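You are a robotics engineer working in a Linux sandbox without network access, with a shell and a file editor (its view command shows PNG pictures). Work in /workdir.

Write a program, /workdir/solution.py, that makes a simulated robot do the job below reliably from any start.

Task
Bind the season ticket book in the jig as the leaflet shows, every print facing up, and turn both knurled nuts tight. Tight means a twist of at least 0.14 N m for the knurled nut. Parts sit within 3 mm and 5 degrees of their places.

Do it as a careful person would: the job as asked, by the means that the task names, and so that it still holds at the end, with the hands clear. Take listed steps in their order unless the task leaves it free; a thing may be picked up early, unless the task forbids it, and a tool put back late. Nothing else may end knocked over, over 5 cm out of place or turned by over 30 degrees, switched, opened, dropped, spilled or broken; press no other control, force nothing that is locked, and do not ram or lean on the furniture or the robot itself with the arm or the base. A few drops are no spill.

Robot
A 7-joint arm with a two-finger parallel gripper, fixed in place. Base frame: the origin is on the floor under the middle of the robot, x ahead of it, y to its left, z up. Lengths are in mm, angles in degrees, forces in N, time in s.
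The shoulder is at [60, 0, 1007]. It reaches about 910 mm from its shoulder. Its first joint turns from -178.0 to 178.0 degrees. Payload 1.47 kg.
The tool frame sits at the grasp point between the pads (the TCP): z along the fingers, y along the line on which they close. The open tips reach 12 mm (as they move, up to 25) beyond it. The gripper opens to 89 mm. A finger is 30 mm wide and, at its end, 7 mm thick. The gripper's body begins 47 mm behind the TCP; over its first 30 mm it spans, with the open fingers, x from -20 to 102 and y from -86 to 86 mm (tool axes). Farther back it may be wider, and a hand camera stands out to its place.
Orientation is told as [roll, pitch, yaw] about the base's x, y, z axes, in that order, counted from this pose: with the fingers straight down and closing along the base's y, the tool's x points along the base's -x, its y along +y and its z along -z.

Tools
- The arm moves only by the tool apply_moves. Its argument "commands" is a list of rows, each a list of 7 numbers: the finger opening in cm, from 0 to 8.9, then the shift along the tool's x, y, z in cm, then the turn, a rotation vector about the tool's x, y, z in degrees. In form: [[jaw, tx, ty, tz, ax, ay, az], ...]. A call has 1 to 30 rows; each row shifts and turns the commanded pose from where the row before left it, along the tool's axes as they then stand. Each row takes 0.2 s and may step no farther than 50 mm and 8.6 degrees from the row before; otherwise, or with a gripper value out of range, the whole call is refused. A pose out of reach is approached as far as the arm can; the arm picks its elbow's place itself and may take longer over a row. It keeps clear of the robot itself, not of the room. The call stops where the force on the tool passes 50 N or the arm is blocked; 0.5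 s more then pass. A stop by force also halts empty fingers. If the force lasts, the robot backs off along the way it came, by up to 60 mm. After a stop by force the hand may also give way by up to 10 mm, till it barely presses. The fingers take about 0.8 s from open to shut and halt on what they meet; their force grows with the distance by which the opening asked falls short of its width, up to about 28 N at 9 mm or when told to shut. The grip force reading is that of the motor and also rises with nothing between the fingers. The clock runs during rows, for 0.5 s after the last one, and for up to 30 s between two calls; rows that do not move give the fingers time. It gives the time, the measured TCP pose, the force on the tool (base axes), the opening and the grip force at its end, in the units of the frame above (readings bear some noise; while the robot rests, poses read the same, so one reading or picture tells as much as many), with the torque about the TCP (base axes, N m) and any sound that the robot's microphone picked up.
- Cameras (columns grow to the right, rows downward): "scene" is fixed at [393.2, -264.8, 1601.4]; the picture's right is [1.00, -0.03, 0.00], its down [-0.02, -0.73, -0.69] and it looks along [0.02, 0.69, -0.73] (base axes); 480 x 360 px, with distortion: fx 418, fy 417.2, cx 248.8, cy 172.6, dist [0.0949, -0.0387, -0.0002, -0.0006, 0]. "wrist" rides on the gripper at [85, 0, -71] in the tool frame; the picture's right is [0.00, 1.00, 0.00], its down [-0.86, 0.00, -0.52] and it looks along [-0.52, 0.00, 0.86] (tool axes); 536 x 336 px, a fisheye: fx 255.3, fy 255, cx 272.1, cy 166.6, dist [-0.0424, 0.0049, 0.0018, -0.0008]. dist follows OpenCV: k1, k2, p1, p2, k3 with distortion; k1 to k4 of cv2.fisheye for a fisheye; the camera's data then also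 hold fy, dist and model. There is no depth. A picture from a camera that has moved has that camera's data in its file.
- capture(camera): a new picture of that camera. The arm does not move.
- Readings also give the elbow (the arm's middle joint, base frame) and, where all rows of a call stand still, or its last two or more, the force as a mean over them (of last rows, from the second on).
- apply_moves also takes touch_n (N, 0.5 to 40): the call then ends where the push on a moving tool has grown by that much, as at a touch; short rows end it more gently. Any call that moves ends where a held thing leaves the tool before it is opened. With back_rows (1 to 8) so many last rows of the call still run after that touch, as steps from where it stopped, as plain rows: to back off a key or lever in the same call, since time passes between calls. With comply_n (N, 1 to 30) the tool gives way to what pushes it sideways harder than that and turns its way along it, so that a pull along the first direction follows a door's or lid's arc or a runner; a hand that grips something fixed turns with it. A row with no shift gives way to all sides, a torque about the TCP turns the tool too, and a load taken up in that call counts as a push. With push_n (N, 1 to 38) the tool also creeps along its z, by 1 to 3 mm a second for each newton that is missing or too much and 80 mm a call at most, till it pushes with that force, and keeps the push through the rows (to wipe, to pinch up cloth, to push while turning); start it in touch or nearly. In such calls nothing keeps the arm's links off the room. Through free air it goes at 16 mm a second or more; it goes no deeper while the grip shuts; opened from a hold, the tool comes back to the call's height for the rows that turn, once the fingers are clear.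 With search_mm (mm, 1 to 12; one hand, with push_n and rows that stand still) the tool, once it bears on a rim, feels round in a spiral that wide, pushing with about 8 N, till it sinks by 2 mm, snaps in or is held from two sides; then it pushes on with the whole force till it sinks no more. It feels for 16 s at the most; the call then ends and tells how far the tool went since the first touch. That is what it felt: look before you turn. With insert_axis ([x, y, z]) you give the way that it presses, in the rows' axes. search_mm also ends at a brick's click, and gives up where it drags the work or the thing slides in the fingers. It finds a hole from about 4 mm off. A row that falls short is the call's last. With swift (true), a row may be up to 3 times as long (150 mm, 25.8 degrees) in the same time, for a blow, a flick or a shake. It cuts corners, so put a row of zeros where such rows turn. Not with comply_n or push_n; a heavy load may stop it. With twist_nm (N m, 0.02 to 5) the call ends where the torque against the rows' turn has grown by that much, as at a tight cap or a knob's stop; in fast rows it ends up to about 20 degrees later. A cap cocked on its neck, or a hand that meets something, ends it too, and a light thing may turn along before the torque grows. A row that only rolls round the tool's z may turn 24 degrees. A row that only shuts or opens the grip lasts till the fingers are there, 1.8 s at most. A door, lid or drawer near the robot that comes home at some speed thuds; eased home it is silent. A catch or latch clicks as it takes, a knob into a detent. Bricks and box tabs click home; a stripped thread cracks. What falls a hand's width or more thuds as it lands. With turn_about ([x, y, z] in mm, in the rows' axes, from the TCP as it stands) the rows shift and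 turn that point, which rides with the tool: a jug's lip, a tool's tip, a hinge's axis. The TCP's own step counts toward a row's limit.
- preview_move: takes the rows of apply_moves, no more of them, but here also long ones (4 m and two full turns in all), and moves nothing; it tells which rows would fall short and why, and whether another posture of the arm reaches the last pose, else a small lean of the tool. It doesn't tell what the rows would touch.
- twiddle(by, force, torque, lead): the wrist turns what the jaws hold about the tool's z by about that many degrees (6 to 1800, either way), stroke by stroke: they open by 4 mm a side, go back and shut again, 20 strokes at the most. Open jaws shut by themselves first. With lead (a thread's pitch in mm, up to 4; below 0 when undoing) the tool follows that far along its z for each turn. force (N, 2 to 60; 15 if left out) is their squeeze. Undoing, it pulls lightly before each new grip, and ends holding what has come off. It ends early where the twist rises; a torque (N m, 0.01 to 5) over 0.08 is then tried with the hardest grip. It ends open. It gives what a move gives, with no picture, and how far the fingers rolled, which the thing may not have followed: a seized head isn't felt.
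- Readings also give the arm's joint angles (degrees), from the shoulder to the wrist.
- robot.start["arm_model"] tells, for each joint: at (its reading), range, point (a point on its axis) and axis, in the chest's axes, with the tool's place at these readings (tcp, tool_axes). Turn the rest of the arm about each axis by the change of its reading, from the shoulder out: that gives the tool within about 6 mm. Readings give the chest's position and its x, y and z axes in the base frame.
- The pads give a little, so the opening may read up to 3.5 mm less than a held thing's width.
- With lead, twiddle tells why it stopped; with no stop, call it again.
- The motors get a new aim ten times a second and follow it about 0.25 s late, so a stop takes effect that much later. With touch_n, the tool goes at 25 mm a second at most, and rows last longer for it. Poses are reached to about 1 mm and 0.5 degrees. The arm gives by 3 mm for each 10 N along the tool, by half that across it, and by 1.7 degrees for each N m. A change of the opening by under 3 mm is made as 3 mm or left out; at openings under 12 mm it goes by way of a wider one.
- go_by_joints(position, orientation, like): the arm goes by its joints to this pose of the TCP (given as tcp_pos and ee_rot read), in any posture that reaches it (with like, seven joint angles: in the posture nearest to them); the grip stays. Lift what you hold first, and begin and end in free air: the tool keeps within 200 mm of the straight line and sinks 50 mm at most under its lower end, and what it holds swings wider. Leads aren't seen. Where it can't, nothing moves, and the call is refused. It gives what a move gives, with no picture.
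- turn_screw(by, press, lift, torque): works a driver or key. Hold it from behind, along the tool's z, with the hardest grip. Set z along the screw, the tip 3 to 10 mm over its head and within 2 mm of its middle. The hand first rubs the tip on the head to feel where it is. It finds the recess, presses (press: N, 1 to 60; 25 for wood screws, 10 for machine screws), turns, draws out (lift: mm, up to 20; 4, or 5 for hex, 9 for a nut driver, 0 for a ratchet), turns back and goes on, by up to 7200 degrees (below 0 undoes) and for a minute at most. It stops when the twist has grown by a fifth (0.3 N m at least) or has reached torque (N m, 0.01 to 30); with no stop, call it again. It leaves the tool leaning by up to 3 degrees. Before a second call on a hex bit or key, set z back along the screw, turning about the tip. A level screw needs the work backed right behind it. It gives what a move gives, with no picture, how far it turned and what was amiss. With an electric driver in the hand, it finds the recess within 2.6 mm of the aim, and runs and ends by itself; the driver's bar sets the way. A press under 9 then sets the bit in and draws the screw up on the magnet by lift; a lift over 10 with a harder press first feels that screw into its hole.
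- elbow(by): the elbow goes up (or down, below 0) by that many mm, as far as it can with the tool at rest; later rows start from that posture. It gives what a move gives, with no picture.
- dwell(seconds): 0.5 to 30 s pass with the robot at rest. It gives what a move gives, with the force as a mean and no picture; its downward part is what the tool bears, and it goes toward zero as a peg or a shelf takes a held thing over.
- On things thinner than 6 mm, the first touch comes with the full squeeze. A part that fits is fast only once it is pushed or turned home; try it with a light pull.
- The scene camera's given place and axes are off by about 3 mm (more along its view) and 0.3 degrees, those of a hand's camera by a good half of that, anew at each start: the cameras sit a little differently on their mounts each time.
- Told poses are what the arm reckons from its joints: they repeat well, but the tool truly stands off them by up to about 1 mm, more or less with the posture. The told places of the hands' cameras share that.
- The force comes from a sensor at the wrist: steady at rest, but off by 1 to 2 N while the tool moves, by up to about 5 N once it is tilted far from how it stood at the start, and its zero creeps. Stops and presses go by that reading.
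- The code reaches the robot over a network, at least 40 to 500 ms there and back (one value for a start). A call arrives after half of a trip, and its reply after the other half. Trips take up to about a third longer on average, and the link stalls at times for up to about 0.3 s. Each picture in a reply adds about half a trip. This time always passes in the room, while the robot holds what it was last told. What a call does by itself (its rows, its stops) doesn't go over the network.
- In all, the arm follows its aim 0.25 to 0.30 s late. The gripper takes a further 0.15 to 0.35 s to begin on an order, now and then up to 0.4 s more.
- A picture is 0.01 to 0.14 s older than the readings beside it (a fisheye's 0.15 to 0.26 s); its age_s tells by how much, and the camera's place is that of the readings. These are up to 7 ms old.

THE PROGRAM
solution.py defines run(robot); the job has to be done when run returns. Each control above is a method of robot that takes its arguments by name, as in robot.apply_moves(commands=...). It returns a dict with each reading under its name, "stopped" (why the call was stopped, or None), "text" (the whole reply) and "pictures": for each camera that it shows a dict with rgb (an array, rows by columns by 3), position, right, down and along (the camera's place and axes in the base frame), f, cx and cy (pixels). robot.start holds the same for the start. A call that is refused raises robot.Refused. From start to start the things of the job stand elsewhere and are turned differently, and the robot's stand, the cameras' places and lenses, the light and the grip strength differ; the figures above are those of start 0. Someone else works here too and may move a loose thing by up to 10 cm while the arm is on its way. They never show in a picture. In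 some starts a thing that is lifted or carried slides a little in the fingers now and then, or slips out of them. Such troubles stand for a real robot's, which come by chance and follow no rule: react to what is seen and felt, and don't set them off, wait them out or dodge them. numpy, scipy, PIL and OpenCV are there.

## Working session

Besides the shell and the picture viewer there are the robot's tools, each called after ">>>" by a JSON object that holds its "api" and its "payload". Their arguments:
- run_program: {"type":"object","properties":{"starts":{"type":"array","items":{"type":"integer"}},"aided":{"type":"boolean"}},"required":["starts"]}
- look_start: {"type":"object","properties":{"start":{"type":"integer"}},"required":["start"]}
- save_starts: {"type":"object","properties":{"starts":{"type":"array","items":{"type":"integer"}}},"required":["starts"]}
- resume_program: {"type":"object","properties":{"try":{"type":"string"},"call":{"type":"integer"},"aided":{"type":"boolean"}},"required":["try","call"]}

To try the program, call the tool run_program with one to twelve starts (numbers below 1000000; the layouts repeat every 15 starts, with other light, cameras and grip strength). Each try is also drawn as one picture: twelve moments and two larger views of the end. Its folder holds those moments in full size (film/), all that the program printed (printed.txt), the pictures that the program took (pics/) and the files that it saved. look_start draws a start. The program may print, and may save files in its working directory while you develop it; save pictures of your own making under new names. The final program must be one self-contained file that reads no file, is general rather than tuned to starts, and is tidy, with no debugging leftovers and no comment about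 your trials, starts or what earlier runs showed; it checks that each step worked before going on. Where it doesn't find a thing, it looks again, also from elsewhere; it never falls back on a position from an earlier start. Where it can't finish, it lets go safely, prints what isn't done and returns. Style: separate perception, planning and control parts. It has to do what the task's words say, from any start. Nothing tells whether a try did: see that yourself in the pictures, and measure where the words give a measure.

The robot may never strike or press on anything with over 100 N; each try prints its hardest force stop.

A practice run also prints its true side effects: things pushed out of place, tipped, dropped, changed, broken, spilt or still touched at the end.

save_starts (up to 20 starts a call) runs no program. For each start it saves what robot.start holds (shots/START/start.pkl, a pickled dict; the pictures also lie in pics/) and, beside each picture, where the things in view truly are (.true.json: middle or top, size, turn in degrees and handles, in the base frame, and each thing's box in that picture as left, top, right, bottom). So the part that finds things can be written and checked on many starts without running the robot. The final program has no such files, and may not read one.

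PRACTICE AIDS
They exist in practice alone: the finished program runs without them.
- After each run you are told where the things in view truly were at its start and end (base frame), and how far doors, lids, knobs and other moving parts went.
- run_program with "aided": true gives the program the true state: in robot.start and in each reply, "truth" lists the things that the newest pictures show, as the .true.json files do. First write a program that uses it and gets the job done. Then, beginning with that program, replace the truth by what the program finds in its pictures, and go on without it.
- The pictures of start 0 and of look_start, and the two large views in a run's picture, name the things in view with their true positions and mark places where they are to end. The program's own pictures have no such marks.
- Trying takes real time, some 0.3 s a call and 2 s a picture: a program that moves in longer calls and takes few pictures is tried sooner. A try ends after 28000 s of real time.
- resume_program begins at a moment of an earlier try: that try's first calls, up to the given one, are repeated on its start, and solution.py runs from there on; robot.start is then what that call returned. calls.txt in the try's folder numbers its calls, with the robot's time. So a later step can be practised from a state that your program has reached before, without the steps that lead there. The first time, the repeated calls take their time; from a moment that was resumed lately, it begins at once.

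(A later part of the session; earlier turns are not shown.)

```bash
cd /workdir; sed -n '111,$p' runs/031_start16/log.txt | grep -v -e ' measure ' -e ' lead ' | sed -e 's/ J \[[^]]*\]//' | cut -c1-170 | awk 'NR<=175'
```

```text
[408 p138 1140s]    TRUTH orange ticket pad [-89.17 -37.92  13.  ] yaw 6.09 tilt 13
[414 p139 1166s]   drag from [ 0.38  2.17 -1.53] z 794.0 F [-0.6, 0.4, 4.8] w 0.0 
[415 p139 1173s]   drag to [  0.07 -55.81  24.27] z 769.0 F [-0.3, -0.2, -0.8] w 0.0 
[427 p145 1198s]    TRUTH orange ticket pad [-89.85 -55.6    8.  ] yaw 2.09 tilt 23
[433 p146 1224s]   drag from [-0.83  0.71 -2.02] z 789.4 F [-1.5, -0.7, 2.8] w 0.0 
[434 p146 1231s]   drag to [ -0.33 -53.35  22.43] z 764.7 F [1.5, 2.0, 3.8] w 0.0 
[446 p152 1254s]    TRUTH orange ticket pad [-89.84 -58.43   7.  ] yaw 0.09 tilt 23
[452 p153 1280s]   drag from [ 0.67 -0.43 -1.71] z 787.9 F [-1.8, -1.0, 3.1] w 0.0 
[453 p153 1287s]   drag to [  0.83 -54.37  23.75] z 764.5 F [1.1, 1.9, 3.3] w 0.0 
[465 p159 1312s]    TRUTH orange ticket pad [-88.41 -66.91   4.  ] yaw -9.91 tilt 21
[474 p161 1347s]   drag from [ 0.12  0.86 -1.71] z 785.2 F [-1.6, -2.0, 3.7] w 0.0 
[475 p161 1354s]   drag to [  0.7  -52.85  18.8 ] z 764.4 F [1.4, 2.0, 3.6] w 0.0 
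[475 p161 1354s] TROUBLE the orange ticket pad does not come clear z 764.4 F [1.4, 2.0, 3.6] w 0.0 
[489 p167 1383s]    TRUTH orange ticket pad [-88.41 -68.33   4.  ] yaw -10.91 tilt 20
[498 p169 1419s]   drag from [ 0.29 -0.59 -1.17] z 784.1 F [-1.9, -0.7, 3.4] w 0.0 
[499 p169 1426s]   drag to [  0.74 -54.36  18.94] z 764.1 F [1.4, 2.8, 4.2] w 0.0 
[511 p175 1449s]    TRUTH orange ticket pad [-88.41 -68.33   4.  ] yaw -10.91 tilt 20
[517 p176 1475s]   drag from [-0.63  0.08 -1.88] z 784.8 F [-1.6, -2.0, 3.8] w 0.0 
[518 p176 1482s]   drag to [  0.33 -54.1   19.39] z 764.6 F [1.1, 2.2, 3.0] w 0.0 
[530 p182 1506s]    TRUTH orange ticket pad [-88.41 -68.33   4.  ] yaw -10.91 tilt 20
[536 p183 1533s]   drag from [-0.46  1.54 -2.2 ] z 785.5 F [-1.3, 0.2, 2.8] w 0.0 
[537 p183 1540s]   drag to [ -0.59 -52.42  19.59] z 764.4 F [1.5, 2.4, 4.0] w 0.0 
[549 p189 1564s]    TRUTH orange ticket pad [-88.41 -68.33   4.  ] yaw -10.91 tilt 20
[558 p191 1600s]   drag from [-0.73  0.9  -1.61] z 784.6 F [-2.3, -1.6, 3.9] w 0.0 
[559 p191 1607s]   drag to [  0.43 -51.85  18.7 ] z 764.1 F [1.7, 1.9, 5.9] w 0.0 
[559 p191 1607s] TROUBLE the orange ticket pad does not come clear z 764.1 F [1.7, 1.9, 5.9] w 0.0 
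[559 p191 1607s] STEP put on the orange ticket pad the orange ticket pad does not come clear
[573 p197 1635s]    TRUTH orange ticket pad [-88.41 -69.74   3.  ] yaw -11.91 tilt 19
[581 p198 1657s]   grip z 772.6 F [-0.5, 0.3, -1.1] w 52.0 
[584 p198 1664s] DROP ('blue', 130, -60, 0, None)
[584 p198 1664s] TROUBLE dropped z 853.8 F [-0.4, 0.4, -1.0] w 61.6 
[598 p204 1691s]    TRUTH blue ticket pad [130.07 -60.19  11.  ] yaw -0.91 tilt 2
[606 p205 1717s]   grip z 778.7 F [0.4, 0.9, 1.4] w 52.0 
[609 p206 1722s]   held [-0.28  0.46  2.15  0.7  -2.32 -0.08] 0.88 moved 0.04
[609 p206 1722s]   posts [ 0.42  0.29 -0.01  0.    0.   -0.14] 0.7
[612 p206 1728s]   lower: room 38.5 below tips 11.17 z 816.1 F [-0.8, -0.2, -0.9] w 52.0 row 6: touch
[613 p206 1736s]   feel: room 1.0 [-1.01 -1.27] z 778.6 F [0.1, -0.2, -0.1] w 52.0 row 2: it sank and bears again, or is held from two sides
[618 p206 1751s]   bed -0.5 z 786.1 F [-1.6, -2.8, 4.8] w 0.0 
[618 p206 1751s] STEP put on the blue ticket pad None
[626 p207 1770s]   grip z 771.5 F [-0.4, 0.4, -1.4] w 52.0 
[629 p207 1778s] DROP ('black', 20, -140, 0, None)
[629 p207 1778s] TROUBLE dropped z 855.5 F [-0.3, 0.2, -1.3] w 61.6 
[643 p213 1805s]    TRUTH black divider [  20.61 -144.52   -3.  ] yaw 1.09 tilt 9
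[650 p214 1829s]   short 1.21 z 766.4 F [-0.8, 0.3, -0.5] w 63.7 row 6: touch
[652 p214 1832s]   grip z 769.5 F [0.4, -0.3, 1.2] w 52.0 
[655 p215 1837s]   held [-0.31  0.81 -0.21  0.39 -0.4   0.1 ] 0.88 moved 0.0
[655 p215 1837s]   posts [-0.07 -0.71 -0.14  0.   -0.    0.37] 0.8
[660 p215 1848s]   lower: room 0.8 below tips 48.52 z 784.4 F [-0.5, -0.2, -0.4] w 52.0 row 15: touch
[665 p215 1862s]   bed 0.0 z 788.1 F [-1.6, -2.2, 5.0] w 0.0 
[665 p215 1862s] STEP put on the black divider None
[673 p216 1881s]   grip z 772.9 F [-0.2, 0.3, -1.1] w 52.0 
[676 p216 1889s] DROP ('pink', 0, -35, 0, 4)
[676 p216 1889s] TROUBLE dropped z 832.7 F [-0.2, 0.1, -1.1] w 62.1 
[690 p222 1915s]    TRUTH pink ticket pad [  0.63 -34.24  15.  ] yaw 0.09 tilt 5
[696 p223 1941s]   drag from [0.8  1.03 0.17] z 794.1 F [-1.6, -2.5, 4.7] w 0.0 
[697 p223 1948s]   drag to [  1.64 -55.87  17.95] z 777.1 F [-1.1, -0.5, 2.0] w 0.0 
[709 p229 1972s]    TRUTH pink ticket pad [ -0.08 -36.36  14.  ] yaw 1.09 tilt 18
[717 p231 2003s]   drag from [-0.44  0.23 -0.07] z 793.0 F [-0.1, -1.7, 2.8] w 0.0 
[718 p231 2009s]   drag to [  0.15 -54.86  22.54] z 770.7 F [0.6, 0.2, 4.4] w 0.0 
[730 p237 2034s]    TRUTH pink ticket pad [ -1.46 -51.92   9.  ] yaw -1.91 tilt 18
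[736 p238 2060s]   drag from [-0.47  0.62 -0.17] z 788.5 F [-0.5, -2.0, 5.0] w 0.0 
[737 p238 2066s]   drag to [ -0.3  -52.75  24.19] z 764.5 F [1.2, 2.9, 5.0] w 0.0 
[749 p244 2090s]    TRUTH pink ticket pad [ -1.46 -53.33   8.  ] yaw -1.91 tilt 18
[755 p245 2116s]   drag from [ 0.5   0.35 -0.37] z 788.1 F [-1.8, -1.9, 4.2] w 0.0 
[756 p245 2123s]   drag to [  0.61 -54.98  21.59] z 764.7 F [0.5, 1.8, 3.7] w 0.0 
[756 p245 2123s] TROUBLE the pink ticket pad does not come clear z 764.7 F [0.5, 1.8, 3.7] w 0.0 
[770 p251 2152s]    TRUTH pink ticket pad [ -1.46 -54.75   8.  ] yaw -1.91 tilt 18
[776 p252 2178s]   drag from [-0.5   0.92 -0.42] z 787.9 F [-1.9, -2.3, 4.6] w 0.0 
[777 p252 2185s]   drag to [ -0.63 -52.92  23.63] z 764.6 F [0.9, 2.2, 3.7] w 0.0 
[789 p258 2209s]    TRUTH pink ticket pad [ -1.46 -56.16   8.  ] yaw -1.91 tilt 17
[795 p259 2236s]   drag from [-0.85 -1.13 -0.01] z 787.0 F [-1.7, -1.6, 4.1] w 0.0 
[796 p259 2242s]   drag to [ -0.8  -55.32  22.77] z 764.3 F [0.8, 2.7, 4.2] w 0.0 
[808 p265 2266s]    TRUTH pink ticket pad [ -1.46 -56.16   8.  ] yaw -1.91 tilt 17
[814 p266 2292s]   drag from [ 1.04  0.01 -0.2 ] z 787.3 F [-1.9, -1.9, 4.2] w 0.0 
[815 p266 2298s]   drag to [  0.81 -54.21  22.76] z 764.7 F [1.4, 2.3, 3.7] w 0.0 
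[827 p272 2323s]    TRUTH pink ticket pad [ -1.46 -57.58   6.  ] yaw -1.91 tilt 14
[833 p273 2350s]   drag from [-0.12  0.11  1.16] z 784.5 F [-2.1, -2.3, 4.1] w 0.0 
[834 p273 2357s]   drag to [ -0.32 -53.69  20.01] z 764.7 F [1.8, 2.5, 5.3] w 0.0 
[834 p273 2357s] TROUBLE the pink ticket pad does not come clear z 764.7 F [1.8, 2.5, 5.3] w 0.0 
[848 p279 2386s]    TRUTH pink ticket pad [ -0.74 -61.11  -0.  ] yaw 0.09 tilt 8
[854 p280 2412s]   drag from [ 0.67 -0.96 -0.31] z 780.3 F [-2.2, -1.6, 4.4] w 0.0 
[855 p280 2419s]   drag to [  0.31 -57.42   4.98] z 776.3 F [-1.0, -0.3, 4.5] w 0.0 
[867 p286 2443s]    TRUTH pink ticket pad [  0.02 -92.93  -3.  ] yaw -2.91 tilt 0
[874 p287 2466s]   short 7.23 z 770.3 F [-1.1, -0.2, -1.9] w 64.0 row 4: touch
[874 p287 2466s] TROUBLE something is in the way of the fingers at the pink ticket pad z 770.3 F [-1.1, -0.2, -1.9] w 64.0 row 4: touch
[874 p287 2466s] STEP put on the pink ticket pad something is in the way of the fingers at the pink ticket pad
[888 p293 2495s]    TRUTH pink ticket pad [  0.02 -92.93  -3.  ] yaw -2.91 tilt 0
[896 p294 2517s]   grip z 772.6 F [-1.1, 0.2, -1.4] w 52.0 
[899 p294 2524s] DROP ('yellow', 60, -45, 0, None)
[899 p294 2524s] TROUBLE dropped z 855.0 F [-1.0, 0.4, -1.5] w 61.6 
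[913 p300 2551s]    TRUTH yellow ticket pad [ 61.46 -46.87  10.  ] yaw -0.91 tilt 22
[919 p301 2577s]   drag from [-0.   -0.26 -0.32] z 789.0 F [-2.1, -1.0, 4.6] w 0.0 
[920 p301 2584s]   drag to [  0.19 -54.13  13.2 ] z 776.4 F [0.2, 1.7, 4.0] w 0.0 
[932 p307 2608s]    TRUTH yellow ticket pad [ 61.46 -48.28   8.  ] yaw -1.91 tilt 26
[938 p308 2634s]   drag from [-1.89 -0.74 -0.18] z 787.8 F [-2.1, -1.7, 4.4] w 0.0 
[939 p308 2641s]   drag to [ -2.39 -55.74  17.38] z 770.5 F [1.5, 2.1, 4.1] w 0.0 
[951 p314 2665s]    TRUTH yellow ticket pad [ 61.47 -51.11   7.  ] yaw 0.09 tilt 24
[957 p315 2692s]   drag from [ 0.41 -0.74 -0.59] z 787.1 F [-2.0, 1.1, 2.2] w 0.0 
[958 p315 2699s]   drag to [  0.07 -55.92  16.27] z 770.4 F [0.7, 2.4, 4.3] w 0.0 
[970 p321 2723s]    TRUTH yellow ticket pad [ 60.76 -53.23   6.  ] yaw -0.91 tilt 29
[976 p322 2750s]   drag from [-0.75 -0.82  4.32] z 781.1 F [-2.3, -1.2, 4.1] w 0.0 
[977 p322 2756s]   drag to [ -1.27 -55.6   15.47] z 770.4 F [0.9, 2.5, 3.8] w 0.0 
[977 p322 2756s] TROUBLE the yellow ticket pad does not come clear z 770.4 F [0.9, 2.5, 3.8] w 0.0 
[991 p328 2784s]    TRUTH yellow ticket pad [ 60.78 -64.55   0.  ] yaw 3.09 tilt 8
[998 p329 2807s]   short 6.88 z 774.0 F [-1.8, 0.3, -0.8] w 64.0 row 4: touch
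[998 p329 2807s] TROUBLE something is in the way of the fingers at the yellow ticket pad z 774.0 F [-1.8, 0.3, -0.8] w 64.0 row 4: touch
[1012 p335 2835s]    TRUTH yellow ticket pad [ 60.78 -64.55   0.  ] yaw 3.09 tilt 8
[1018 p336 2863s]   drag from [ 0.85 -0.12 -0.18] z 779.9 F [-0.5, -0.2, 3.6] w 0.0 
[1019 p336 2870s]   drag to [  1.31 -54.51   6.07] z 774.2 F [0.8, 3.0, 3.3] w 0.0 
[1031 p342 2894s]    TRUTH yellow ticket pad [  61.57 -111.92   -6.  ] yaw -19.91 tilt 2
[1038 p343 2917s]   short 10.55 z 772.3 F [-1.1, 1.0, -0.5] w 63.7 row 3: touch
[1038 p343 2917s] TROUBLE something is in the way of the fingers at the yellow ticket pad z 772.3 F [-1.1, 1.0, -0.5] w 63.7 row 3: touch
[1038 p343 2917s] STEP put on the yellow ticket pad something is in the way of the fingers at the yellow ticket pad
[1052 p349 2944s]    TRUTH yellow ticket pad [  61.57 -111.92   -6.  ] yaw -19.91 tilt 2
[1060 p350 2966s]   grip z 772.5 F [-1.4, 0.6, -1.0] w 52.0 
[1063 p350 2973s] DROP ('purple', 0, 0, 0, 4)
[1063 p350 2973s] TROUBLE dropped z 833.4 F [-1.0, 0.8, -1.3] w 61.6 
[1077 p356 3000s]    TRUTH purple ticket pad [ 0.57 -0.3  37.  ] yaw 0.09 tilt 13
[1085 p357 3025s]   grip z 803.1 F [-1.0, 0.7, -1.3] w 52.0 
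[1088 p358 3029s]   held [-0.2  -0.25  0.06  0.15  0.11 -0.08] 0.91 moved 0.0
[1088 p358 3029s]   posts [-0.3   0.51 -0.03 -0.   -0.   -0.25] 0.8
[1093 p358 3040s]   lower: room 0.8 below tips 42.35 z 786.4 F [-0.7, 0.4, -0.7] w 52.0 row 14: touch
[1098 p358 3053s]   bed -0.1 z 794.0 F [-1.9, -1.6, 6.0] w 0.0 
[1098 p358 3053s] STEP put on the purple ticket pad None
[1106 p359 3072s]   grip z 772.4 F [-0.9, 0.9, -1.3] w 52.0 
[1109 p359 3080s] DROP ('white', 0, -35, 0, 4)
[1109 p359 3080s] TROUBLE dropped z 831.3 F [-1.0, 0.8, -1.2] w 61.6 
[1123 p365 3107s]    TRUTH white divider [  3.47 -45.55   5.  ] yaw -3.91 tilt 37
[1129 p366 3132s]   drag from [-1.26 -0.21 -2.07] z 778.0 F [-1.8, -0.5, 3.3] w 0.0 
[1130 p366 3139s]   drag to [ -1.46 -54.82   5.77] z 770.5 F [1.6, 3.1, 4.2] w 0.0 
[1142 p372 3162s]    TRUTH white divider [  3.47 -44.13   5.  ] yaw -3.91 tilt 37
[1148 p373 3188s]   drag from [-0.27 -0.25 -2.39] z 778.1 F [-1.5, 0.8, 3.9] w 0.0 
[1149 p373 3195s]   drag to [ -0.92 -54.45  11.46] z 764.4 F [1.1, 3.1, 4.7] w 0.0 
[1161 p379 3219s]    TRUTH white divider [  3.47 -44.13   5.  ] yaw -3.91 tilt 36
[1167 p380 3246s]   drag from [ 0.82  0.61 -3.11] z 778.6 F [-1.6, -0.3, 3.8] w 0.0 
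[1168 p380 3253s]   drag to [  0.98 -55.53  12.36] z 764.5 F [0.6, 3.0, 3.5] w 0.0 
[1180 p386 3277s]    TRUTH white divider [  3.47 -44.13   5.  ] yaw -2.91 tilt 36
[1186 p387 3304s]   drag from [-1.13 -0.48 -2.52] z 778.1 F [-0.9, -0.7, 4.0] w 0.0 
[1187 p387 3310s]   drag to [ -0.93 -55.68  12.73] z 764.3 F [1.2, 2.3, 5.2] w 0.0 
[1187 p387 3310s] TROUBLE the white divider does not come clear z 764.3 F [1.2, 2.3, 5.2] w 0.0 
[1188 p387 3313s] SOUND heard: thud
[1201 p393 3339s]    TRUTH white divider [  3.47 -44.13   5.  ] yaw -2.91 tilt 36
[1207 p394 3365s]   drag from [ 1.73  0.14 -2.78] z 778.3 F [-1.9, 0.4, 4.1] w 0.0 
[1208 p394 3372s]   drag to [  2.28 -55.56  12.72] z 764.5 F [0.9, 3.4, 4.0] w 0.0 
[1220 p400 3396s]    TRUTH white divider [  3.47 -44.13   5.  ] yaw -2.91 tilt 36
[1226 p401 3423s]   drag from [-0.42  0.27 -3.12] z 778.5 F [-1.8, 0.3, 4.0] w 0.0 
[1227 p401 3430s]   drag to [ -0.2  -55.16  12.89] z 764.6 F [0.9, 3.1, 4.2] w 0.0 
[1239 p407 3454s]    TRUTH white divider [  3.47 -44.13   5.  ] yaw -2.91 tilt 36
[1245 p408 3480s]   drag from [-0.4  -0.73 -2.01] z 777.6 F [-2.0, -0.8, 3.2] w 0.0 
[1246 p408 3487s]   drag to [ -0.38 -55.77  11.39] z 764.4 F [1.2, 3.0, 3.8] w 0.0 
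[1258 p414 3511s]    TRUTH white divider [  3.47 -44.13   5.  ] yaw -2.91 tilt 37
[1264 p415 3537s]   drag from [-0.22  1.31 -3.98] z 779.5 F [-2.0, -0.7, 4.6] w 0.0 
[1265 p415 3544s]   drag to [ -0.14 -55.27  13.13] z 764.6 F [0.6, 3.4, 3.2] w 0.0 
[1265 p415 3544s] TROUBLE the white divider does not come clear z 764.6 F [0.6, 3.4, 3.2] w 0.0 
[1279 p421 3572s]    TRUTH white divider [  3.47 -44.13   5.  ] yaw -2.91 tilt 36
[1285 p422 3599s]   drag from [ 1.53 -1.07 -1.73] z 777.6 F [-1.0, -0.8, 4.2] w 0.0 
[1286 p422 3606s]   drag to [  1.59 -57.03  12.52] z 764.7 F [0.0, 0.6, 5.5] w 0.0 
[1298 p428 3630s]    TRUTH white divider [  3.47 -44.13   5.  ] yaw -2.91 tilt 36
[1304 p429 3656s]   drag from [-0.65 -0.7  -1.71] z 777.6 F [-2.6, -1.1, 4.4] w 0.0 
[1305 p429 3663s]   drag to [ -1.25 -55.51  12.85] z 764.4 F [0.8, 3.3, 4.2] w 0.0 
[1317 p435 3686s]    TRUTH white divider [  3.47 -44.13   5.  ] yaw -2.91 tilt 36
[1323 p436 3712s]   drag from [ 0.14 -1.38 -1.57] z 777.4 F [-1.8, -0.7, 3.7] w 0.0 
[1324 p436 3719s]   drag to [  0.36 -56.73  13.14] z 764.5 F [0.2, 2.8, 3.2] w 0.0 
[1336 p442 3743s]    TRUTH white divider [  3.47 -44.13   5.  ] yaw -2.91 tilt 36
[1342 p443 3769s]   drag from [-0.32 -0.46 -1.43] z 777.6 F [-2.4, -1.1, 4.8] w 0.0 
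[1343 p443 3776s]   drag to [ -0.6  -55.71  13.24] z 764.5 F [1.7, 3.0, 4.4] w 0.0 
[1343 p443 3776s] TROUBLE the white divider does not come clear z 764.5 F [1.7, 3.0, 4.4] w 0.0 
[1343 p443 3776s] STEP put on the white divider the white divider does not come clear
[1357 p449 3804s]    TRUTH white divider [  3.47 -44.13   5.  ] yaw -2.91 tilt 36
[1365 p450 3826s]   grip z 773.0 F [-1.1, 0.4, 1.0] w 52.0 
[1368 p450 3834s] DROP ('front', -60, -20, 0, None)
[1368 p450 3834s] TROUBLE dropped z 853.4 F [-1.4, 0.7, -1.8] w 61.6 
[1382 p456 3860s]    TRUTH front cover [-53.78 -57.66   4.  ] yaw -12.91 tilt 20
[1388 p457 3886s]   drag from [ 0.59  1.75 -0.49] z 782.8 F [-2.9, -1.1, 4.6] w 0.0 
[1389 p457 3892s]   drag to [ -0.25 -52.17  17.03] z 764.7 F [0.5, 3.9, 5.4] w 0.0 
```

```bash
cd /workdir; cat dev/shapes.py; cat dev/find.py; ls runs/031_start16 | head -20
```

```text
def face_outline(part):
    x, front, back = part.length / 2, part.front, part.back
    tab = [(part.tab * a, front - b) for a, b in ((25, 0), (25, 7), (65, 7), (65, 0))][::part.tab] if part.tab else []
    return polygon([(-x, front), *tab, (x, front), (x, back), (-x, back)], depth=part.thickness)


def flanks(eye, axis, radius, low, high):
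    """The two upright lines that bound a cylinder as seen from the eye."""
    across = np.cross(unit((axis - eye) * [1, 1, 0]), [0, 0, 1.0])
    return joined(edge(axis + out * radius + [0, 0, low], axis + out * radius + [0, 0, high], out, length=5.0)
                  for out in (across, -across))


def post_outline(eye, x):
    """The sides of a post's thread and the far rim of its tip."""
    foot, top = np.array([x, 0, 0]), POST_HEIGHT - 0.7
    return joined([flanks(eye, foot, POST_RADIUS, top - 15.0, top),
                   ring(foot + [0, 0, top], POST_RADIUS, count=4, about=foot - eye)])


def posts_shape(eye):
    return joined(post_outline(eye, x) for x in (-POST_X, POST_X))


def hole_outline(eye, x, depth):
    """A hole's rim, and what shows of its lower rim."""
    centre = np.array([x, 0, 0])
    lower = ring(centre - [0, 0, depth], HOLE_RADIUS, hole=True)
    through = lower.points + (eye - lower.points) * depth / (eye[2] + depth)
    shown = np.linalg.norm(through - centre, axis=-1).mean(1) < HOLE_RADIUS - 0.6
    return joined([ring(centre, HOLE_RADIUS, hole=True), chosen(lower, shown)])


def shape_of(part, threaded=False):
    """A part's shape: a function that gives its outline as seen from an eye. Posts hide a threaded sheet's holes."""
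    if part is NUT:
        rings = [ring((0, 0, -1), NUT_RADIUS, NUT.thickness - 2, count=12), ring((0, 0, 0), NUT_BORE, hole=True)]
        return lambda eye: joined([*rings, flanks(eye, np.zeros(3), NUT_RADIUS, 1.5 - NUT.thickness, -1.5)])
    face = face_outline(part)
    if part is BACK_COVER:
        return lambda eye: joined([face, posts_shape(eye)])
    return lambda eye: joined([face] + [hole_outline(eye, x, part.thickness) for x in (-POST_X, POST_X) if not threaded])


def jig_shape(eye=None):
    """The label and the outer edges of the walls and the base. The frame lies in the middle of the pocket's floor."""
    label = polygon([(-30, 30), (30, 30), (30, 40), (-30, 40)], trim=1.0)
    ends = [edge((x, 31, 0), (x, 39, 0), (x, 0, 0), length=3.0) for x in (-30, 30)]
    base = polygon([(-94.7, -41.7), (94.7, -41.7), (94.7, 41.7), (-94.7, 41.7)], depth=JIG_FLOOR, length=20.0)
    walls = []
    for side in (-1, 1):
        corners = [(side * x, side * y, JIG_WALL)
                   for x, y in ((40, -28), (40, -34.7), (82.7, -34.7), (82.7, 34.7), (40, 34.7), (40, 28))]
        walls += [straight(a, b, trim=1.0) for a, b in zip(corners, corners[1:])]
    return joined([label, *ends, base, *walls])


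def finger_shape(opening):
    """The edges of the wide open fingers that the hand's camera sees against the background, in the tool frame."""
    edges = []
    for side in (-1, 1):
        y = side * (opening / 2 + np.array([7.6, 8.45, 0.75, 0.2, 3.5, 6.0]))
        edges += [edge((15, y[0], -2), (15, y[0], 8), (0, side, 0), length=5.0),
                  edge((15, y[1], -22), (15, y[1], -8), (0, side, 0), length=5.0),
                  edge((-12, y[2], 11), (11, y[2], 11), (0, -side, 0), length=5.0),
                  edge((-14, y[3], -14), (-14, y[3], 8), (0, -side, 0), length=5.0),
                  edge((15, y[4], 10.1), (15, y[5], 10.1), (0, 0, 1))]
    outline = joined(edges)
    return lambda eye: outline


Lead = namedtuple("Lead", "score pose view")


def colour_misfit(seen, colour):
    """How badly colours fit a part's colour, under unknown exposure and with channels that may be burnt out."""
    gap = np.log((np.clip(seen, 0, 255) + 15.0) / (np.array(colour) + 15.0))
    valid = seen < 250
    count = valid.sum(-1, keepdims=True)
    gain = np.where(count > 0, (gap * valid).sum(-1, keepdims=True) / np.maximum(count, 1), gap.max(-1, keepdims=True))
    rest = np.where(valid, gap - gain, np.maximum(gap - gain, 0))
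    vivid = np.log(max(colour) + 15.0) - np.log(min(colour) + 15.0)
    return (rest ** 2).sum(-1) / (0.09 + 0.11 * vivid) ** 2 + (gain[..., 0] / 0.55) ** 2


def likeness(seen, colour):
    return 1 / (1 + (colour_misfit(seen, colour) / 3.0) ** 2)


def edge_field(colours, shown):
    """Strength and direction of the edges in a plan, as the cosine and sine of the doubled angle."""
    gx, gy = (cv2.Sobel(tones(colours), cv2.CV_32F, *order, scale=0.25) for order in ((1, 0), (0, 1)))
    xx, xy, yy = (gx * gx).sum(-1), (gx * gy).sum(-1), (gy * gy).sum(-1)
    size = np.sqrt(xx + yy)
    weight = cv2.erode(np.float32(shown), np.ones((3, 3))) / ((size + 1.0) * (size + 25.0))
    return [(xx - yy) * weight, 2 * xy * weight]


def ground(view, height):
    """The level plane at a height below a hand camera, and the size of what the camera sees of it."""
    span = 2.0 * (view.pose[2, 3] - height) + 200.0
    return at_height(level(view.pose), height), (span, span * 0.8)


def slopes(jig, stack):
    """Planes, and their sizes, on which a part may rest that has fallen on the jig: the book's top and its flanks."""
    corner = book_box(stack)[1] + 3.0
    yield jig @ shift(z=corner[2]), (260.0, 200.0)
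    for direction in (0, 90, 180, 270):
        for tilt in (18, 36, 54):
            rim = shift(x=corner[direction // 90 % 2], z=min(corner[2], 30.0) if tilt > 45 else corner[2])
            yield jig @ turn(z=direction) @ rim @ turn(y=tilt), (260.0, 260.0)


def detect(view, outline, plane, headings, pitch, colour=None, count=3):
    """Poses on a plane at which an outline best matches the edges and the colour in a view."""
    colours, shown, points = view.plan(*plane, pitch)
    fields = edge_field(colours, shown) + ([likeness(colours, colour) * shown] if colour else [])
    fields = [cv2.GaussianBlur(np.float32(field), (0, 0), 0.8) for field in fields]
    flat, out = outline.points.reshape(-1, 3), outline.out.reshape(-1, 3)
    half = int((np.linalg.norm(flat, axis=1).max() + 5.0) / pitch) + 1
    scores = []
    for angle in headings:
        doubled = 2 * (np.arctan2(out[:, 1], out[:, 0]) + np.radians(angle))
        kernels = np.zeros((3, 2 * half + 1, 2 * half + 1), np.float32)
        for layer, offset, value in ((0, 0, np.cos(doubled)), (1, 0, np.sin(doubled)), (2, -4, 1.0), (2, 5, -1.0)):
            cells = np.int32(np.round(transform(turn(z=angle), flat + offset * out) / pitch)) + half
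            np.add.at(kernels[layer], (cells[:, 1], cells[:, 0]), value / len(flat))
        scores.append(sum(cv2.filter2D(f, -1, k, borderType=cv2.BORDER_CONSTANT) for f, k in zip(fields, kernels)))
    best, which = np.max(scores, 0), np.argmax(scores, 0)
    peaks = sorted(zip(*np.nonzero((best >= cv2.dilate(best, np.ones((9, 9)))) & (best > 0.2))), key=lambda c: -best[c])
    return [Lead(best[cell], moved_to(plane[0], points[cell]) @ turn(z=headings[which[cell]]), view)
            for cell in peaks[:count]]


def rectangle(part):
    x, y = part.length / 2, width(part) / 2
    return polygon([(-x, -y), (x, -y), (x, y), (-x, y)], length=10.0)


def hue(colour):
    red, green, blue = colour
    return np.degrees(np.arctan2(np.sqrt(3.0) * (green - blue), 2.0 * red - green - blue))


def mismatch(view, part, pose):
    """How unlike a part the middle of a face looks, by its colour and its print. From 1 on, it is something else."""
    colours, shown, _ = view.plan(pose @ middle(part), (min(64.0, part.length - 6), width(part) - 6), 1.0)
    if shown.mean() < 0.5:
        return np.inf
    detail = np.linalg.norm(tones(colours) - tones(cv2.medianBlur(np.uint8(colours), 13)), axis=-1)
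    ink = np.percentile(detail[shown], 88)
    doubts = [colour_misfit(np.median(colours[shown], 0), part.colour) / 9.0]
    if part.colour != BRASS:
        doubts.append(10.0 / max(ink, 1.0) if part.printed else ink / 30.0)
    if part.colour == RED:
        doubts.append(abs(wrap(hue(np.median(colours[shown], 0)) - hue(RED))) / 15.0)
    if part in PADS:
        gaps = {pad: abs(wrap(hue(pad.colour) - hue(colours[shown].mean(0)))) for pad in PADS}
        doubts.append(gaps[part] / (gaps[part] + min(gaps[pad] for pad in PADS if pad is not part)) / 0.75)
    mismatch.last = doubts[0], ink, doubts[-1]  #dbg
    return float(max(doubts))


def leads_for(part, view, planes):
    """Where a view may show a part, on the table or on further planes, each place scored by outline and looks."""
    if part is NUT:
        outline, headings, pitch = shape_of(NUT)(np.array([1.0, 0, 300])), [0], 1.5
        planes = [ground(view, TABLE + 9.0)] + [(raised(pose, 6.0), size) for pose, size in planes[:1]]
    else:
        outline, headings, pitch = rectangle(part), np.arange(0, 180, 6), 3.0 if part is STRAP else 4.0
        planes = [ground(view, TABLE + RIB_HEIGHT), *planes]
    for plane in planes:
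        if transform(inverse(plane[0]), unit(place(view.pose) - place(plane[0])) + place(plane[0]))[2] < 0.5:
            continue
        for score, pose, _ in detect(view, outline, plane, headings, pitch, part.colour, 4):
            pose = pose @ inverse(middle(part))
            if score > 0.5 and above_table(part, pose, 12.0) and (doubt := mismatch(view, part, pose)) < 1.0:
                yield Lead(score - 0.5 * doubt - 0.1 * (plane is not planes[0]), pose, view)


def above_table(part, pose, margin):
    return transform(pose @ middle(part), rectangle(part).points)[..., 2].min() > TABLE + part.thickness - margin


def behind_book(view, pose, jig, stack):
    """Whether the book, with the nuts that may be on it, stands between a camera and the middle of a low thing."""
    low, high = book_box(stack)
    eye, spot = (transform(inverse(jig), place(p)) for p in (view.pose, pose))
    return spot[2] < high[2] - 10.0 and hidden(eye, spot, [(low, high + [0, 0, NUT.thickness])])


def along_sight(view, pose, height):
    """The pose that lies at another height on the same line of sight."""
    sight = place(pose) - place(view.pose)
    return shift(*sight * (height - pose[2, 3]) / sight[2]) @ pose


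def either_way(part, pose):
    return [pose] if part in (NUT, STRAP) else [pose, reversed_pose(part, pose)]


def lying(view, part, guess, doubt):
    """Fits of a part near a guess: level on the table, level on the ribs, and resting anyhow."""
    tilt, spin = (1.0, 0.01) if part is NUT else (6.0, 3.0)
    flat, free = np.array([doubt, doubt, 0.7, 0.4, 0.4, spin]), np.array([doubt, doubt, 5.0, tilt, tilt, spin])
    for pose in either_way(part, guess):
        for height in (0.0, RIB_HEIGHT):
            yield fit(view, along_sight(view, level(pose), TABLE + height + part.thickness), shape_of(part), flat, 3)
        found = fit(view, pose, shape_of(part), free)
        if above_table(part, found.pose, 4.0):
            yield found._replace(score=found.score - 0.12)


def sharpness(view, pose, shape):
    pixels, normals, _, _, share = trace(view, pose, shape)
    return share * contrast(view, pixels, normals, 1.5).mean() if share else 0.0


def on_leaflet(part, pose, views, jig):
    """Whether a find may be a mere picture on the leaflets behind the jig: it is, unless two views agree on it."""
    spot = place(pose @ middle(part))
    behind = transform(inverse(jig), spot)[1]
    if not 100.0 < behind < 190.0:
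        return behind > 100.0
    slack = np.array([1.5, 1.5, 1.0, 0.5, 0.5, 0.7])
    return sum(fit(view, pose, shape_of(part), slack, 1).score > 1.2 and mismatch(view, part, pose) < 1.0
               for view in views) < 2


def find(part, views, taken, jig, stack, fallen):
    """Yield the poses at which the views seem to show a part, the likeliest first, leaving out places that are taken.
    A part that may have fallen is also looked for on and against the book."""
    taken, planes = list(taken), list(slopes(jig, stack)) if fallen else []
    leads = [lead for view in views for lead in leads_for(part, view, planes)
             if not behind_book(view, lead.pose @ middle(part), jig, stack)]
    for _, pose, view in sorted(leads, key=lambda lead: -lead.score):
        spot = place(pose @ middle(part))
        if all(np.linalg.norm((spot - other)[:2]) > 18.0 for other in taken):
            taken.append(spot)
            found = max(lying(view, part, pose, 3.0),
                        key=lambda f: f.score + sum(sharpness(other, f.pose, shape_of(part)) for other in views))
            find.last = _, found.support, found.score  #dbg
            if found.support > 0.5 and found.score > 1.1 and not on_leaflet(part, found.pose, views, jig):
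                yield found.pose


def measure(view, part, guess):
    """The pose of a part that lies near a guess in a close view, or None."""
    found = max(lying(view, part, guess, 4.0), key=lambda f: f.score)
    say('  measure', difference(guess, found.pose), found.support, found.score, 'mis', mismatch(view, part, found.pose))  #dbg
    return found.pose if found.support > 0.5 and found.score > 1.1 and mismatch(view, part, found.pose) < 1.0 else None


def measure_held(view, part, guess):
    """The pose of a held part, or None. It stays where it was gripped unless the view shows that it slid."""
    if part is BACK_COVER:
        slid = (2.0, 1.5, 3.0, 1.0, 3.0, 3.0)
    else:
        slid = (3.0, 0.6, 4.0, 2.0 if part is STRAP else 6.0, 3.0, 0.5)
    still = fit(view, guess, shape_of(part), np.minimum(slid, (0.5, 0.6, 0.5, 0.5, 0.5, 0.5)), 2)
    moved = fit(view, guess, shape_of(part), np.array(slid), 6)
    found = moved if moved.score > still.score + 0.05 else still
    say('  held', difference(guess, found.pose), found.support, 'moved', moved.score - still.score)  #dbg
    return found.pose if found.support > 0.5 else None


def measure_posts(view, guess):
    """The back cover's pose by the tips of its posts, or None."""
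    found = fit(view, guess, posts_shape, np.array([1.0, 1.0, 0.3, 0.01, 0.01, 0.8]))
    say('  posts', difference(guess, found.pose), found.support)  #dbg
    return at_height(found.pose, guess[2, 3]) if found.support > 0.5 else None


def measure_cover(view, seat):
    """The pose of the back cover if it lies in the jig, or None."""
    found = fit(view, seat, shape_of(BACK_COVER), np.array([1.5, 1.5, 1.0, 0.3, 0.3, 1.5]))
    say('  seated', difference(seat, found.pose), found.support)  #dbg
    return at_height(level(found.pose), seat[2, 3]) if found.support > 0.5 and near(seat, found.pose, 4.5, 3.5) else None


def find_jig(views):
    """The jig's pose by its best match in any view, or None."""
    leads = [lead for view in views
             for lead in detect(view, jig_shape(), ground(view, JIG_HEIGHT), np.arange(0, 360, 5), 3.0, count=1)]
    fits = [fit(view, pose, jig_shape, np.array([3.0, 3.0, 0.5, 0.01, 0.01, 3.0]))
            for _, pose, view in sorted(leads, key=lambda lead: -lead.score)[:3]]
    best = max(fits, key=lambda f: f.score, default=None)
    return best.pose if best and best.support > 0.6 else None


def measure_jig(view, guess):
    """The jig's pose in a close view, or None."""
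    found = fit(view, guess, jig_shape, np.array([2.0, 2.0, 0.5, 0.01, 0.01, 1.0]))
    say('jig', place(found.pose), heading(found.pose), found.support)  #dbg
    return at_height(found.pose, JIG_HEIGHT) if found.support > 0.55 else None


def mount_error(view):
    """How far the hand's camera sits from its given place, by where the wide open fingers show."""
    bare = copy(view)
    bare.opening = None
    found = fit(bare, view.tool, finger_shape(view.opening), np.array([2.5, 2.5, 2.5, 0.01, 0.01, 0.01]))
    return difference(view.tool, found.pose)[:3]
001_survey.pkl
002_survey.pkl
003_survey.pkl
004_survey.pkl
005_survey.pkl
006_survey.pkl
007_jig.pkl
008_back.pkl
009_survey.pkl
010_survey.pkl
011_survey.pkl
012_survey.pkl
013_survey.pkl
014_survey.pkl
015_back.pkl
016_back.pkl
017_back.pkl
018_survey.pkl
019_survey.pkl
020_survey.pkl
```

```bash
cd /workdir; cat dev/show.py; python3 dev/show.py v/a.png 1.5 2 runs/031_start16/007_jig.pkl runs/031_start16/035_green.pkl runs/031_start16/216_pink.pkl runs/031_start16/366_white.pkl; ls runs/031_start16/film
```

```text
import sys,pickle,cv2,numpy as np
def load(f):
    d=pickle.load(open(f,'rb'))
    if 'pic' in d: return d['pic']
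    p=d['pictures']; return list(p.values())[0] if len(p)==1 else p['wrist']
def sheet(out,ims,cols):
    ims=list(ims)
    while len(ims)%cols: ims.append(ims[0]*0)
    cv2.imwrite(out,np.vstack([np.hstack(ims[i:i+cols]) for i in range(0,len(ims),cols)]))
if __name__=='__main__':
    out,sc,cols=sys.argv[1],float(sys.argv[2]),int(sys.argv[3])
    ims=[cv2.resize((load(f)['rgb'][...,::-1] if f.endswith('pkl') else cv2.imread(f)),(int(536*sc),int(336*sc)),interpolation=cv2.INTER_CUBIC if sc>1 else cv2.INTER_AREA) for f in sys.argv[4:]]
    for im,f in zip(ims,sys.argv[4:]): cv2.putText(im,f.split('/')[-1][:-4],(2,12),0,.45,(0,255,255))
    sheet(out,ims,cols)
00_0s.png
01_113s.png
02_244s.png
03_518s.png
04_1000s.png
05_1372s.png
06_1692s.png
07_2319s.png
08_3174s.png
09_3917s.png
10_4576s.png
11_5173s.png
```

View /workdir/v/a.png

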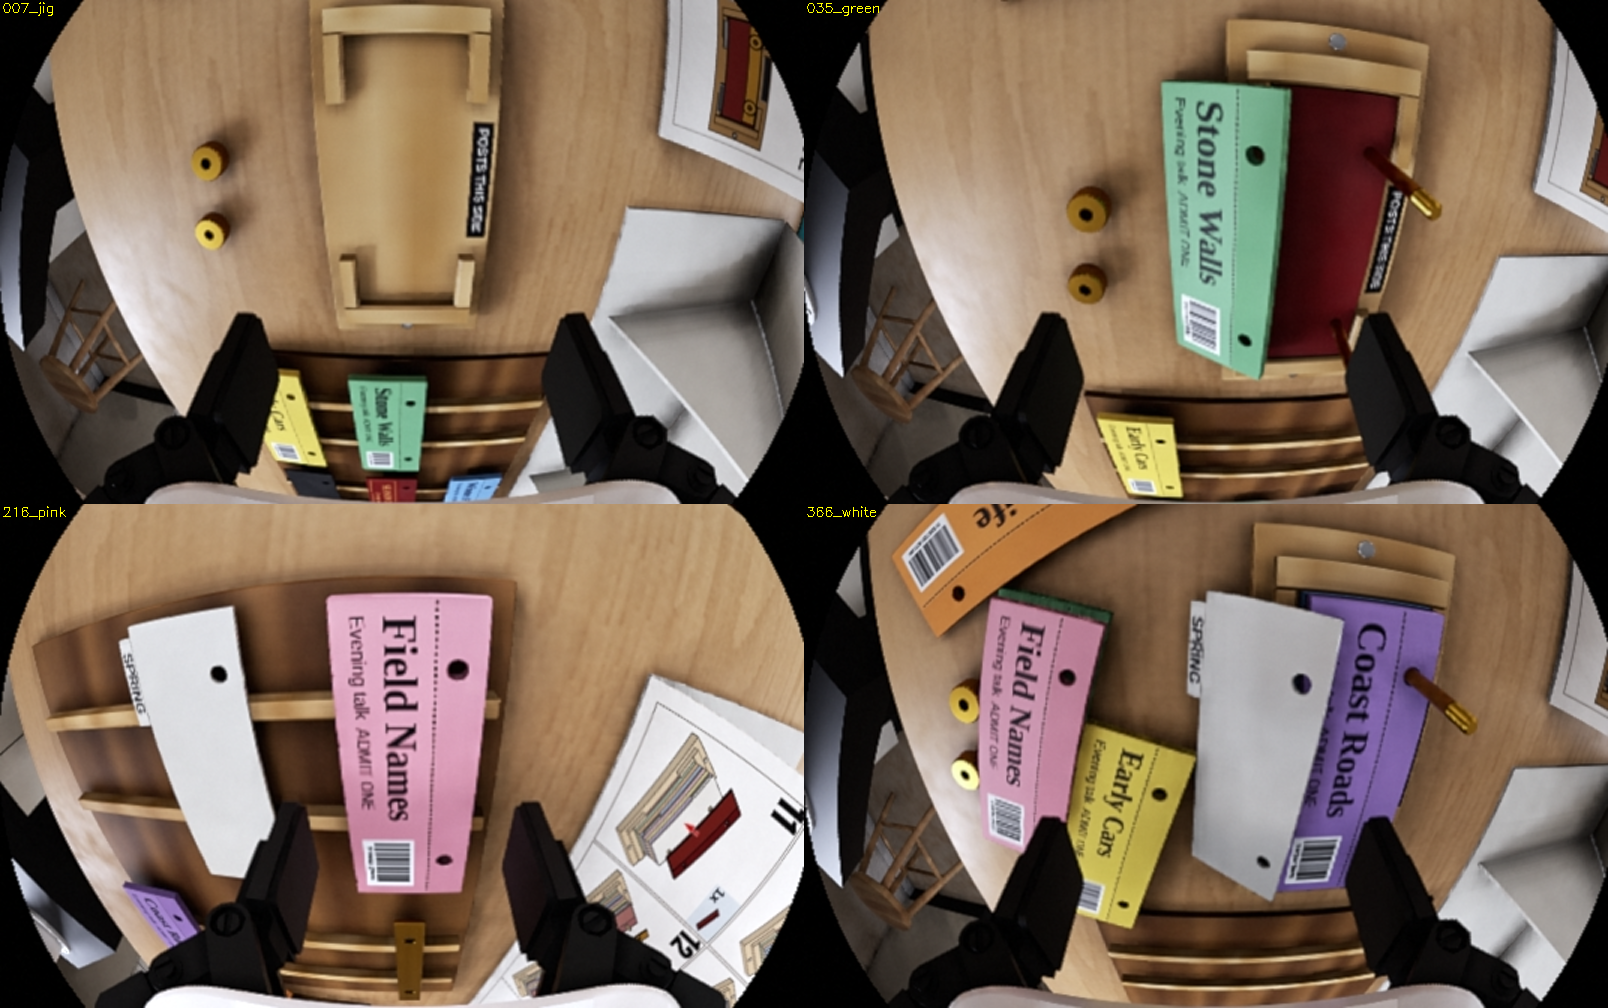

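```bash
cd /workdir; awk '/\[1389 /{f=1} f' runs/031_start16/log.txt | sed -e 's/ J \[[^]]*\]//' | cut -c1-150 | grep -v -e 'drag from' | awk '/front cover/&&/TRUTH/{print;next} /binding|knurled|short|measure/{ if(g) print} /STEP put on the front/{g=1}' | head -90
```

```text
[1401 p463 3917s]    TRUTH front cover [-53.78 -57.66   3.  ] yaw -12.91 tilt 19
[1422 p470 3965s]    TRUTH front cover [-53.78 -56.25   4.  ] yaw -14.91 tilt 19
[1441 p477 4021s]    TRUTH front cover [-53.78 -57.66   3.  ] yaw -14.91 tilt 19
[1460 p484 4077s]    TRUTH front cover [-53.07 -58.37   3.  ] yaw -14.91 tilt 18
[1479 p491 4134s]    TRUTH front cover [-53.07 -58.37   3.  ] yaw -14.91 tilt 18
[1500 p498 4193s]    TRUTH front cover [-53.78 -59.08   3.  ] yaw -14.91 tilt 18
[1519 p505 4249s]    TRUTH front cover [-53.78 -59.08   3.  ] yaw -15.91 tilt 18
[1538 p512 4306s]    TRUTH front cover [-53.78 -60.49   3.  ] yaw -15.91 tilt 17
[1557 p519 4362s]    TRUTH front cover [-53.78 -60.49   3.  ] yaw -15.91 tilt 17
[1578 p526 4423s]    TRUTH front cover [-53.07 -61.2    3.  ] yaw -15.91 tilt 17
[1578 p526 4423s] binding strap lead [278.22 598.38 757.68] 144.21 0.09 [1.02 1.   1.76]
[1580 p527 4433s]   measure [-1.19  0.76  0.84  0.08  0.33  0.02] 0.84 1.53 mis 0.02
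[1588 p527 4449s] TROUBLE the arm was stopped on its way: stopped in row 12: the held thing left the tool; the commanded pose is now the measured one 
[1602 p533 4476s]    TRUTH binding strap [-122.51   24.95  -11.  ] yaw 98.09 tilt 0
[1602 p533 4476s] binding strap lead [334.38 512.8  743.12] 74.61 0.16 [1.08 0.64 1.21]
[1604 p534 4489s]   measure [-4.65  0.67 14.9   0.02  0.15  5.77] 0.34 0.65 mis 0.2
[1604 p534 4489s] binding strap lead [327.47 501.95 742.83] 52.54 0.04 [0.95 0.8  1.42]
[1606 p535 4493s]   measure [-1.22 -0.01  0.13 -0.16 -0.39  0.52] 0.78 1.36 mis 0.23
[1623 p541 4537s]    TRUTH binding strap [-123.87   -7.57  -11.  ] yaw 98.09 tilt 0
[1623 p541 4537s] binding strap lead [326.71 483.81 757.85] 77.95 0.21 [1.05 0.6  1.13]
[1625 p542 4551s]   measure [-14.12  -4.9  -15.01   0.09  -0.15   2.19] 0.51 0.9 mis 0.66
[1625 p542 4551s] binding strap lead [303.2  479.67 743.44] 52.52 0.36 [1.05 0.91 1.48]
[1627 p543 4558s]   measure [-0.93  0.51  0.53  0.06  0.13 -0.1 ] 0.69 1.28 mis 0.06
[1632 p543 4567s]   short 21.63 z 781.7 F [-1.8, -0.9, 0.3] w 29.6 row 2: touch
[1632 p543 4567s] TROUBLE something is in the way of the fingers at the binding strap z 781.7 F [-1.8, -0.9, 0.3] w 29.6 row 2: touch
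[1646 p549 4594s]    TRUTH binding strap [-123.87   -6.16  -11.  ] yaw 96.09 tilt 0
[1646 p549 4594s] binding strap lead [304.48 481.64 743.1 ] 50.65 0.05 [1.17 0.87 1.54]
[1648 p550 4610s]   measure [-1.46 -0.16 -0.14 -0.15 -0.27  0.45] 0.87 1.49 mis 0.24
[1665 p556 4654s]    TRUTH binding strap [-124.52  -42.22  -11.  ] yaw 97.09 tilt 0
[1665 p556 4654s] binding strap lead [278.29 455.02 743.29] 46.56 0.08 [0.85 0.74 1.34]
[1667 p557 4669s]   measure [-0.38  0.45  2.78 -0.05  0.49  4.74] 0.64 1.13 mis 0.1
[1672 p557 4677s]   short 15.72 z 779.1 F [-1.2, -0.1, -0.5] w 28.8 row 2: touch
[1672 p557 4677s] TROUBLE something is in the way of the fingers at the binding strap z 779.1 F [-1.2, -0.1, -0.5] w 28.8 row 2: touch
[1686 p563 4704s]    TRUTH binding strap [-124.52  -42.22  -11.  ] yaw 97.09 tilt 0
[1686 p563 4704s] binding strap lead [279.11 457.23 742.72] 50.46 0.16 [0.95 0.72 1.31]
[1688 p564 4719s]   measure [-2.1  -0.23  0.37 -0.   -0.32  1.46] 0.76 1.29 mis 0.21
[1705 p570 4764s]    TRUTH binding strap [-125.87  -80.41  -11.  ] yaw 97.09 tilt 0
[1705 p570 4764s] binding strap lead [268.48 458.09 743.29] 52.16 0.06 [0.84 0.69 1.17]
[1707 p571 4778s]   measure [-9.36 -3.16  0.82 -0.07  0.5   0.29] 0.66 1.07 mis 0.06
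[1707 p571 4778s] binding strap lead [248.64 432.59 743.19] 52.08 0.05 [0.8  0.83 1.48]
[1709 p572 4782s]   measure [-1.34 -3.37  0.44 -0.08 -0.5   0.26] 0.7 1.25 mis 0.23
[1714 p572 4791s]   short 12.68 z 772.5 F [-1.4, -0.2, 0.1] w 29.6 row 3: touch
[1714 p572 4791s] TROUBLE something is in the way of the fingers at the binding strap z 772.5 F [-1.4, -0.2, 0.1] w 29.6 row 3: touch
[1714 p572 4791s] STEP put on the binding strap something is in the way of the fingers at the binding strap
[1728 p578 4818s]    TRUTH binding strap [-125.87  -80.41  -11.  ] yaw 97.09 tilt 0
[1728 p578 4818s] knurled nut lead [205.11 263.71 750.97] -44.92 0.04 [1.13 0.79 1.51]
[1730 p579 4828s]   measure [ 0.51 -0.93  0.4  -0.07  0.13  0.  ] 0.79 1.55 mis 0.05
[1735 p579 4836s]   short 9.53 z 777.1 F [-1.2, 0.2, -1.0] w 31.7 row 3: touch
[1735 p579 4836s] TROUBLE something is in the way of the fingers at the knurled nut z 777.1 F [-1.2, 0.2, -1.0] w 31.7 row 3: touch
[1749 p585 4864s]    TRUTH binding strap [-125.87  -80.41  -11.  ] yaw 97.09 tilt 0
[1749 p585 4864s] knurled nut lead [205.01 263.69 751.04] -34.97 0.07 [1.21 1.   1.73]
[1751 p586 4875s]   measure [ 0.2  -0.99 -0.15  0.09 -0.02  0.  ] 0.96 1.64 mis 0.16
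[1756 p586 4883s]   short 9.51 z 776.6 F [-1.2, -0.1, -0.4] w 32.3 row 4: touch
[1756 p586 4883s] TROUBLE something is in the way of the fingers at the knurled nut z 776.6 F [-1.2, -0.1, -0.4] w 32.3 row 4: touch
[1770 p592 4914s]    TRUTH binding strap [-125.87  -80.41  -11.  ] yaw 97.09 tilt 0
[1770 p592 4914s] knurled nut lead [204.83 263.53 750.96] -23.07 0.18 [1.09 0.83 1.56]
[1772 p593 4922s]   measure [-0.29 -0.5  -0.69 -0.13  0.09 -0.  ] 0.68 1.45 mis 0.17
[1776 p593 4929s]   short 10.43 z 776.9 F [-1.1, 0.2, -0.2] w 32.3 row 3: touch
[1776 p593 4929s] TROUBLE something is in the way of the fingers at the knurled nut z 776.9 F [-1.1, 0.2, -0.2] w 32.3 row 3: touch
[1790 p599 4956s]    TRUTH binding strap [-125.87  -80.41  -11.  ] yaw 97.09 tilt 0
[1790 p599 4956s] knurled nut lead [205.32 263.9  750.98] -44.92 0.05 [1.19 0.75 1.48]
[1792 p600 4966s]   measure [ 0.29 -1.08  0.4  -0.01  0.07  0.  ] 0.96 1.66 mis 0.21
[1797 p600 4975s]   short 9.32 z 776.9 F [-1.3, -0.1, -0.4] w 32.3 row 4: touch
[1797 p600 4975s] TROUBLE something is in the way of the fingers at the knurled nut z 776.9 F [-1.3, -0.1, -0.4] w 32.3 row 4: touch
[1797 p600 4975s] STEP tighten the first nut something is in the way of the fingers at the knurled nut
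[1811 p606 5003s]    TRUTH binding strap [-125.87  -80.41  -11.  ] yaw 97.09 tilt 0
[1811 p606 5003s] knurled nut lead [204.89 263.76 750.99] -35.07 0.11 [1.16 0.96 1.68]
[1813 p607 5012s]   measure [ 0.17 -0.48 -0.33 -0.22  0.17 -0.  ] 0.68 1.44 mis 0.03
[1818 p607 5020s]   short 9.94 z 776.8 F [-0.9, 0.0, 0.1] w 32.0 row 4: touch
[1818 p607 5020s] TROUBLE something is in the way of the fingers at the knurled nut z 776.8 F [-0.9, 0.0, 0.1] w 32.0 row 4: touch
[1832 p613 5048s]    TRUTH binding strap [-125.87  -80.41  -11.  ] yaw 97.09 tilt 0
[1832 p613 5048s] knurled nut lead [204.87 263.54 751.03] -23.02 0.14 [1.14 1.   1.74]
[1835 p614 5061s]   measure [ 0.54 -0.14 -0.54 -0.14  0.2  -0.  ] 0.93 1.59 mis 0.15
[1840 p614 5069s]   short 10.41 z 777.1 F [-0.6, -0.2, -1.0] w 31.7 row 3: touch
[1840 p614 5069s] TROUBLE something is in the way of the fingers at the knurled nut z 777.1 F [-0.6, -0.2, -1.0] w 31.7 row 3: touch
[1854 p620 5100s]    TRUTH binding strap [-125.87  -80.41  -11.  ] yaw 97.09 tilt 0
[1854 p620 5100s] knurled nut lead [204.6  263.69 750.91] -45.17 0.01 [1.23 0.71 1.44]
[1856 p621 5108s]   measure [ 0.29 -0.64 -0.69 -0.22 -0.05 -0.  ] 0.68 1.45 mis 0.16
[1861 p621 5117s]   short 10.28 z 776.7 F [-0.9, -0.3, -0.8] w 32.0 row 4: touch
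[1861 p621 5117s] TROUBLE something is in the way of the fingers at the knurled nut z 776.7 F [-0.9, -0.3, -0.8] w 32.0 row 4: touch
[1875 p627 5144s]    TRUTH binding strap [-125.87  -80.41  -11.  ] yaw 97.09 tilt 0
[1875 p627 5144s] knurled nut lead [205.07 263.41 751.06] -35.02 0.08 [1.18 0.96 1.68]
[1877 p628 5154s]   measure [ 0.18 -0.73 -0.28  0.04  0.06  0.  ] 0.93 1.63 mis 0.22
[1882 p628 5162s]   short 10.02 z 777.0 F [-1.3, -0.3, -0.3] w 32.3 row 4: touch
[1882 p628 5162s] TROUBLE something is in the way of the fingers at the knurled nut z 777.0 F [-1.3, -0.3, -0.3] w 32.3 row 4: touch
[1882 p628 5162s] STEP tighten the second nut something is in the way of the fingers at the knurled nut
```

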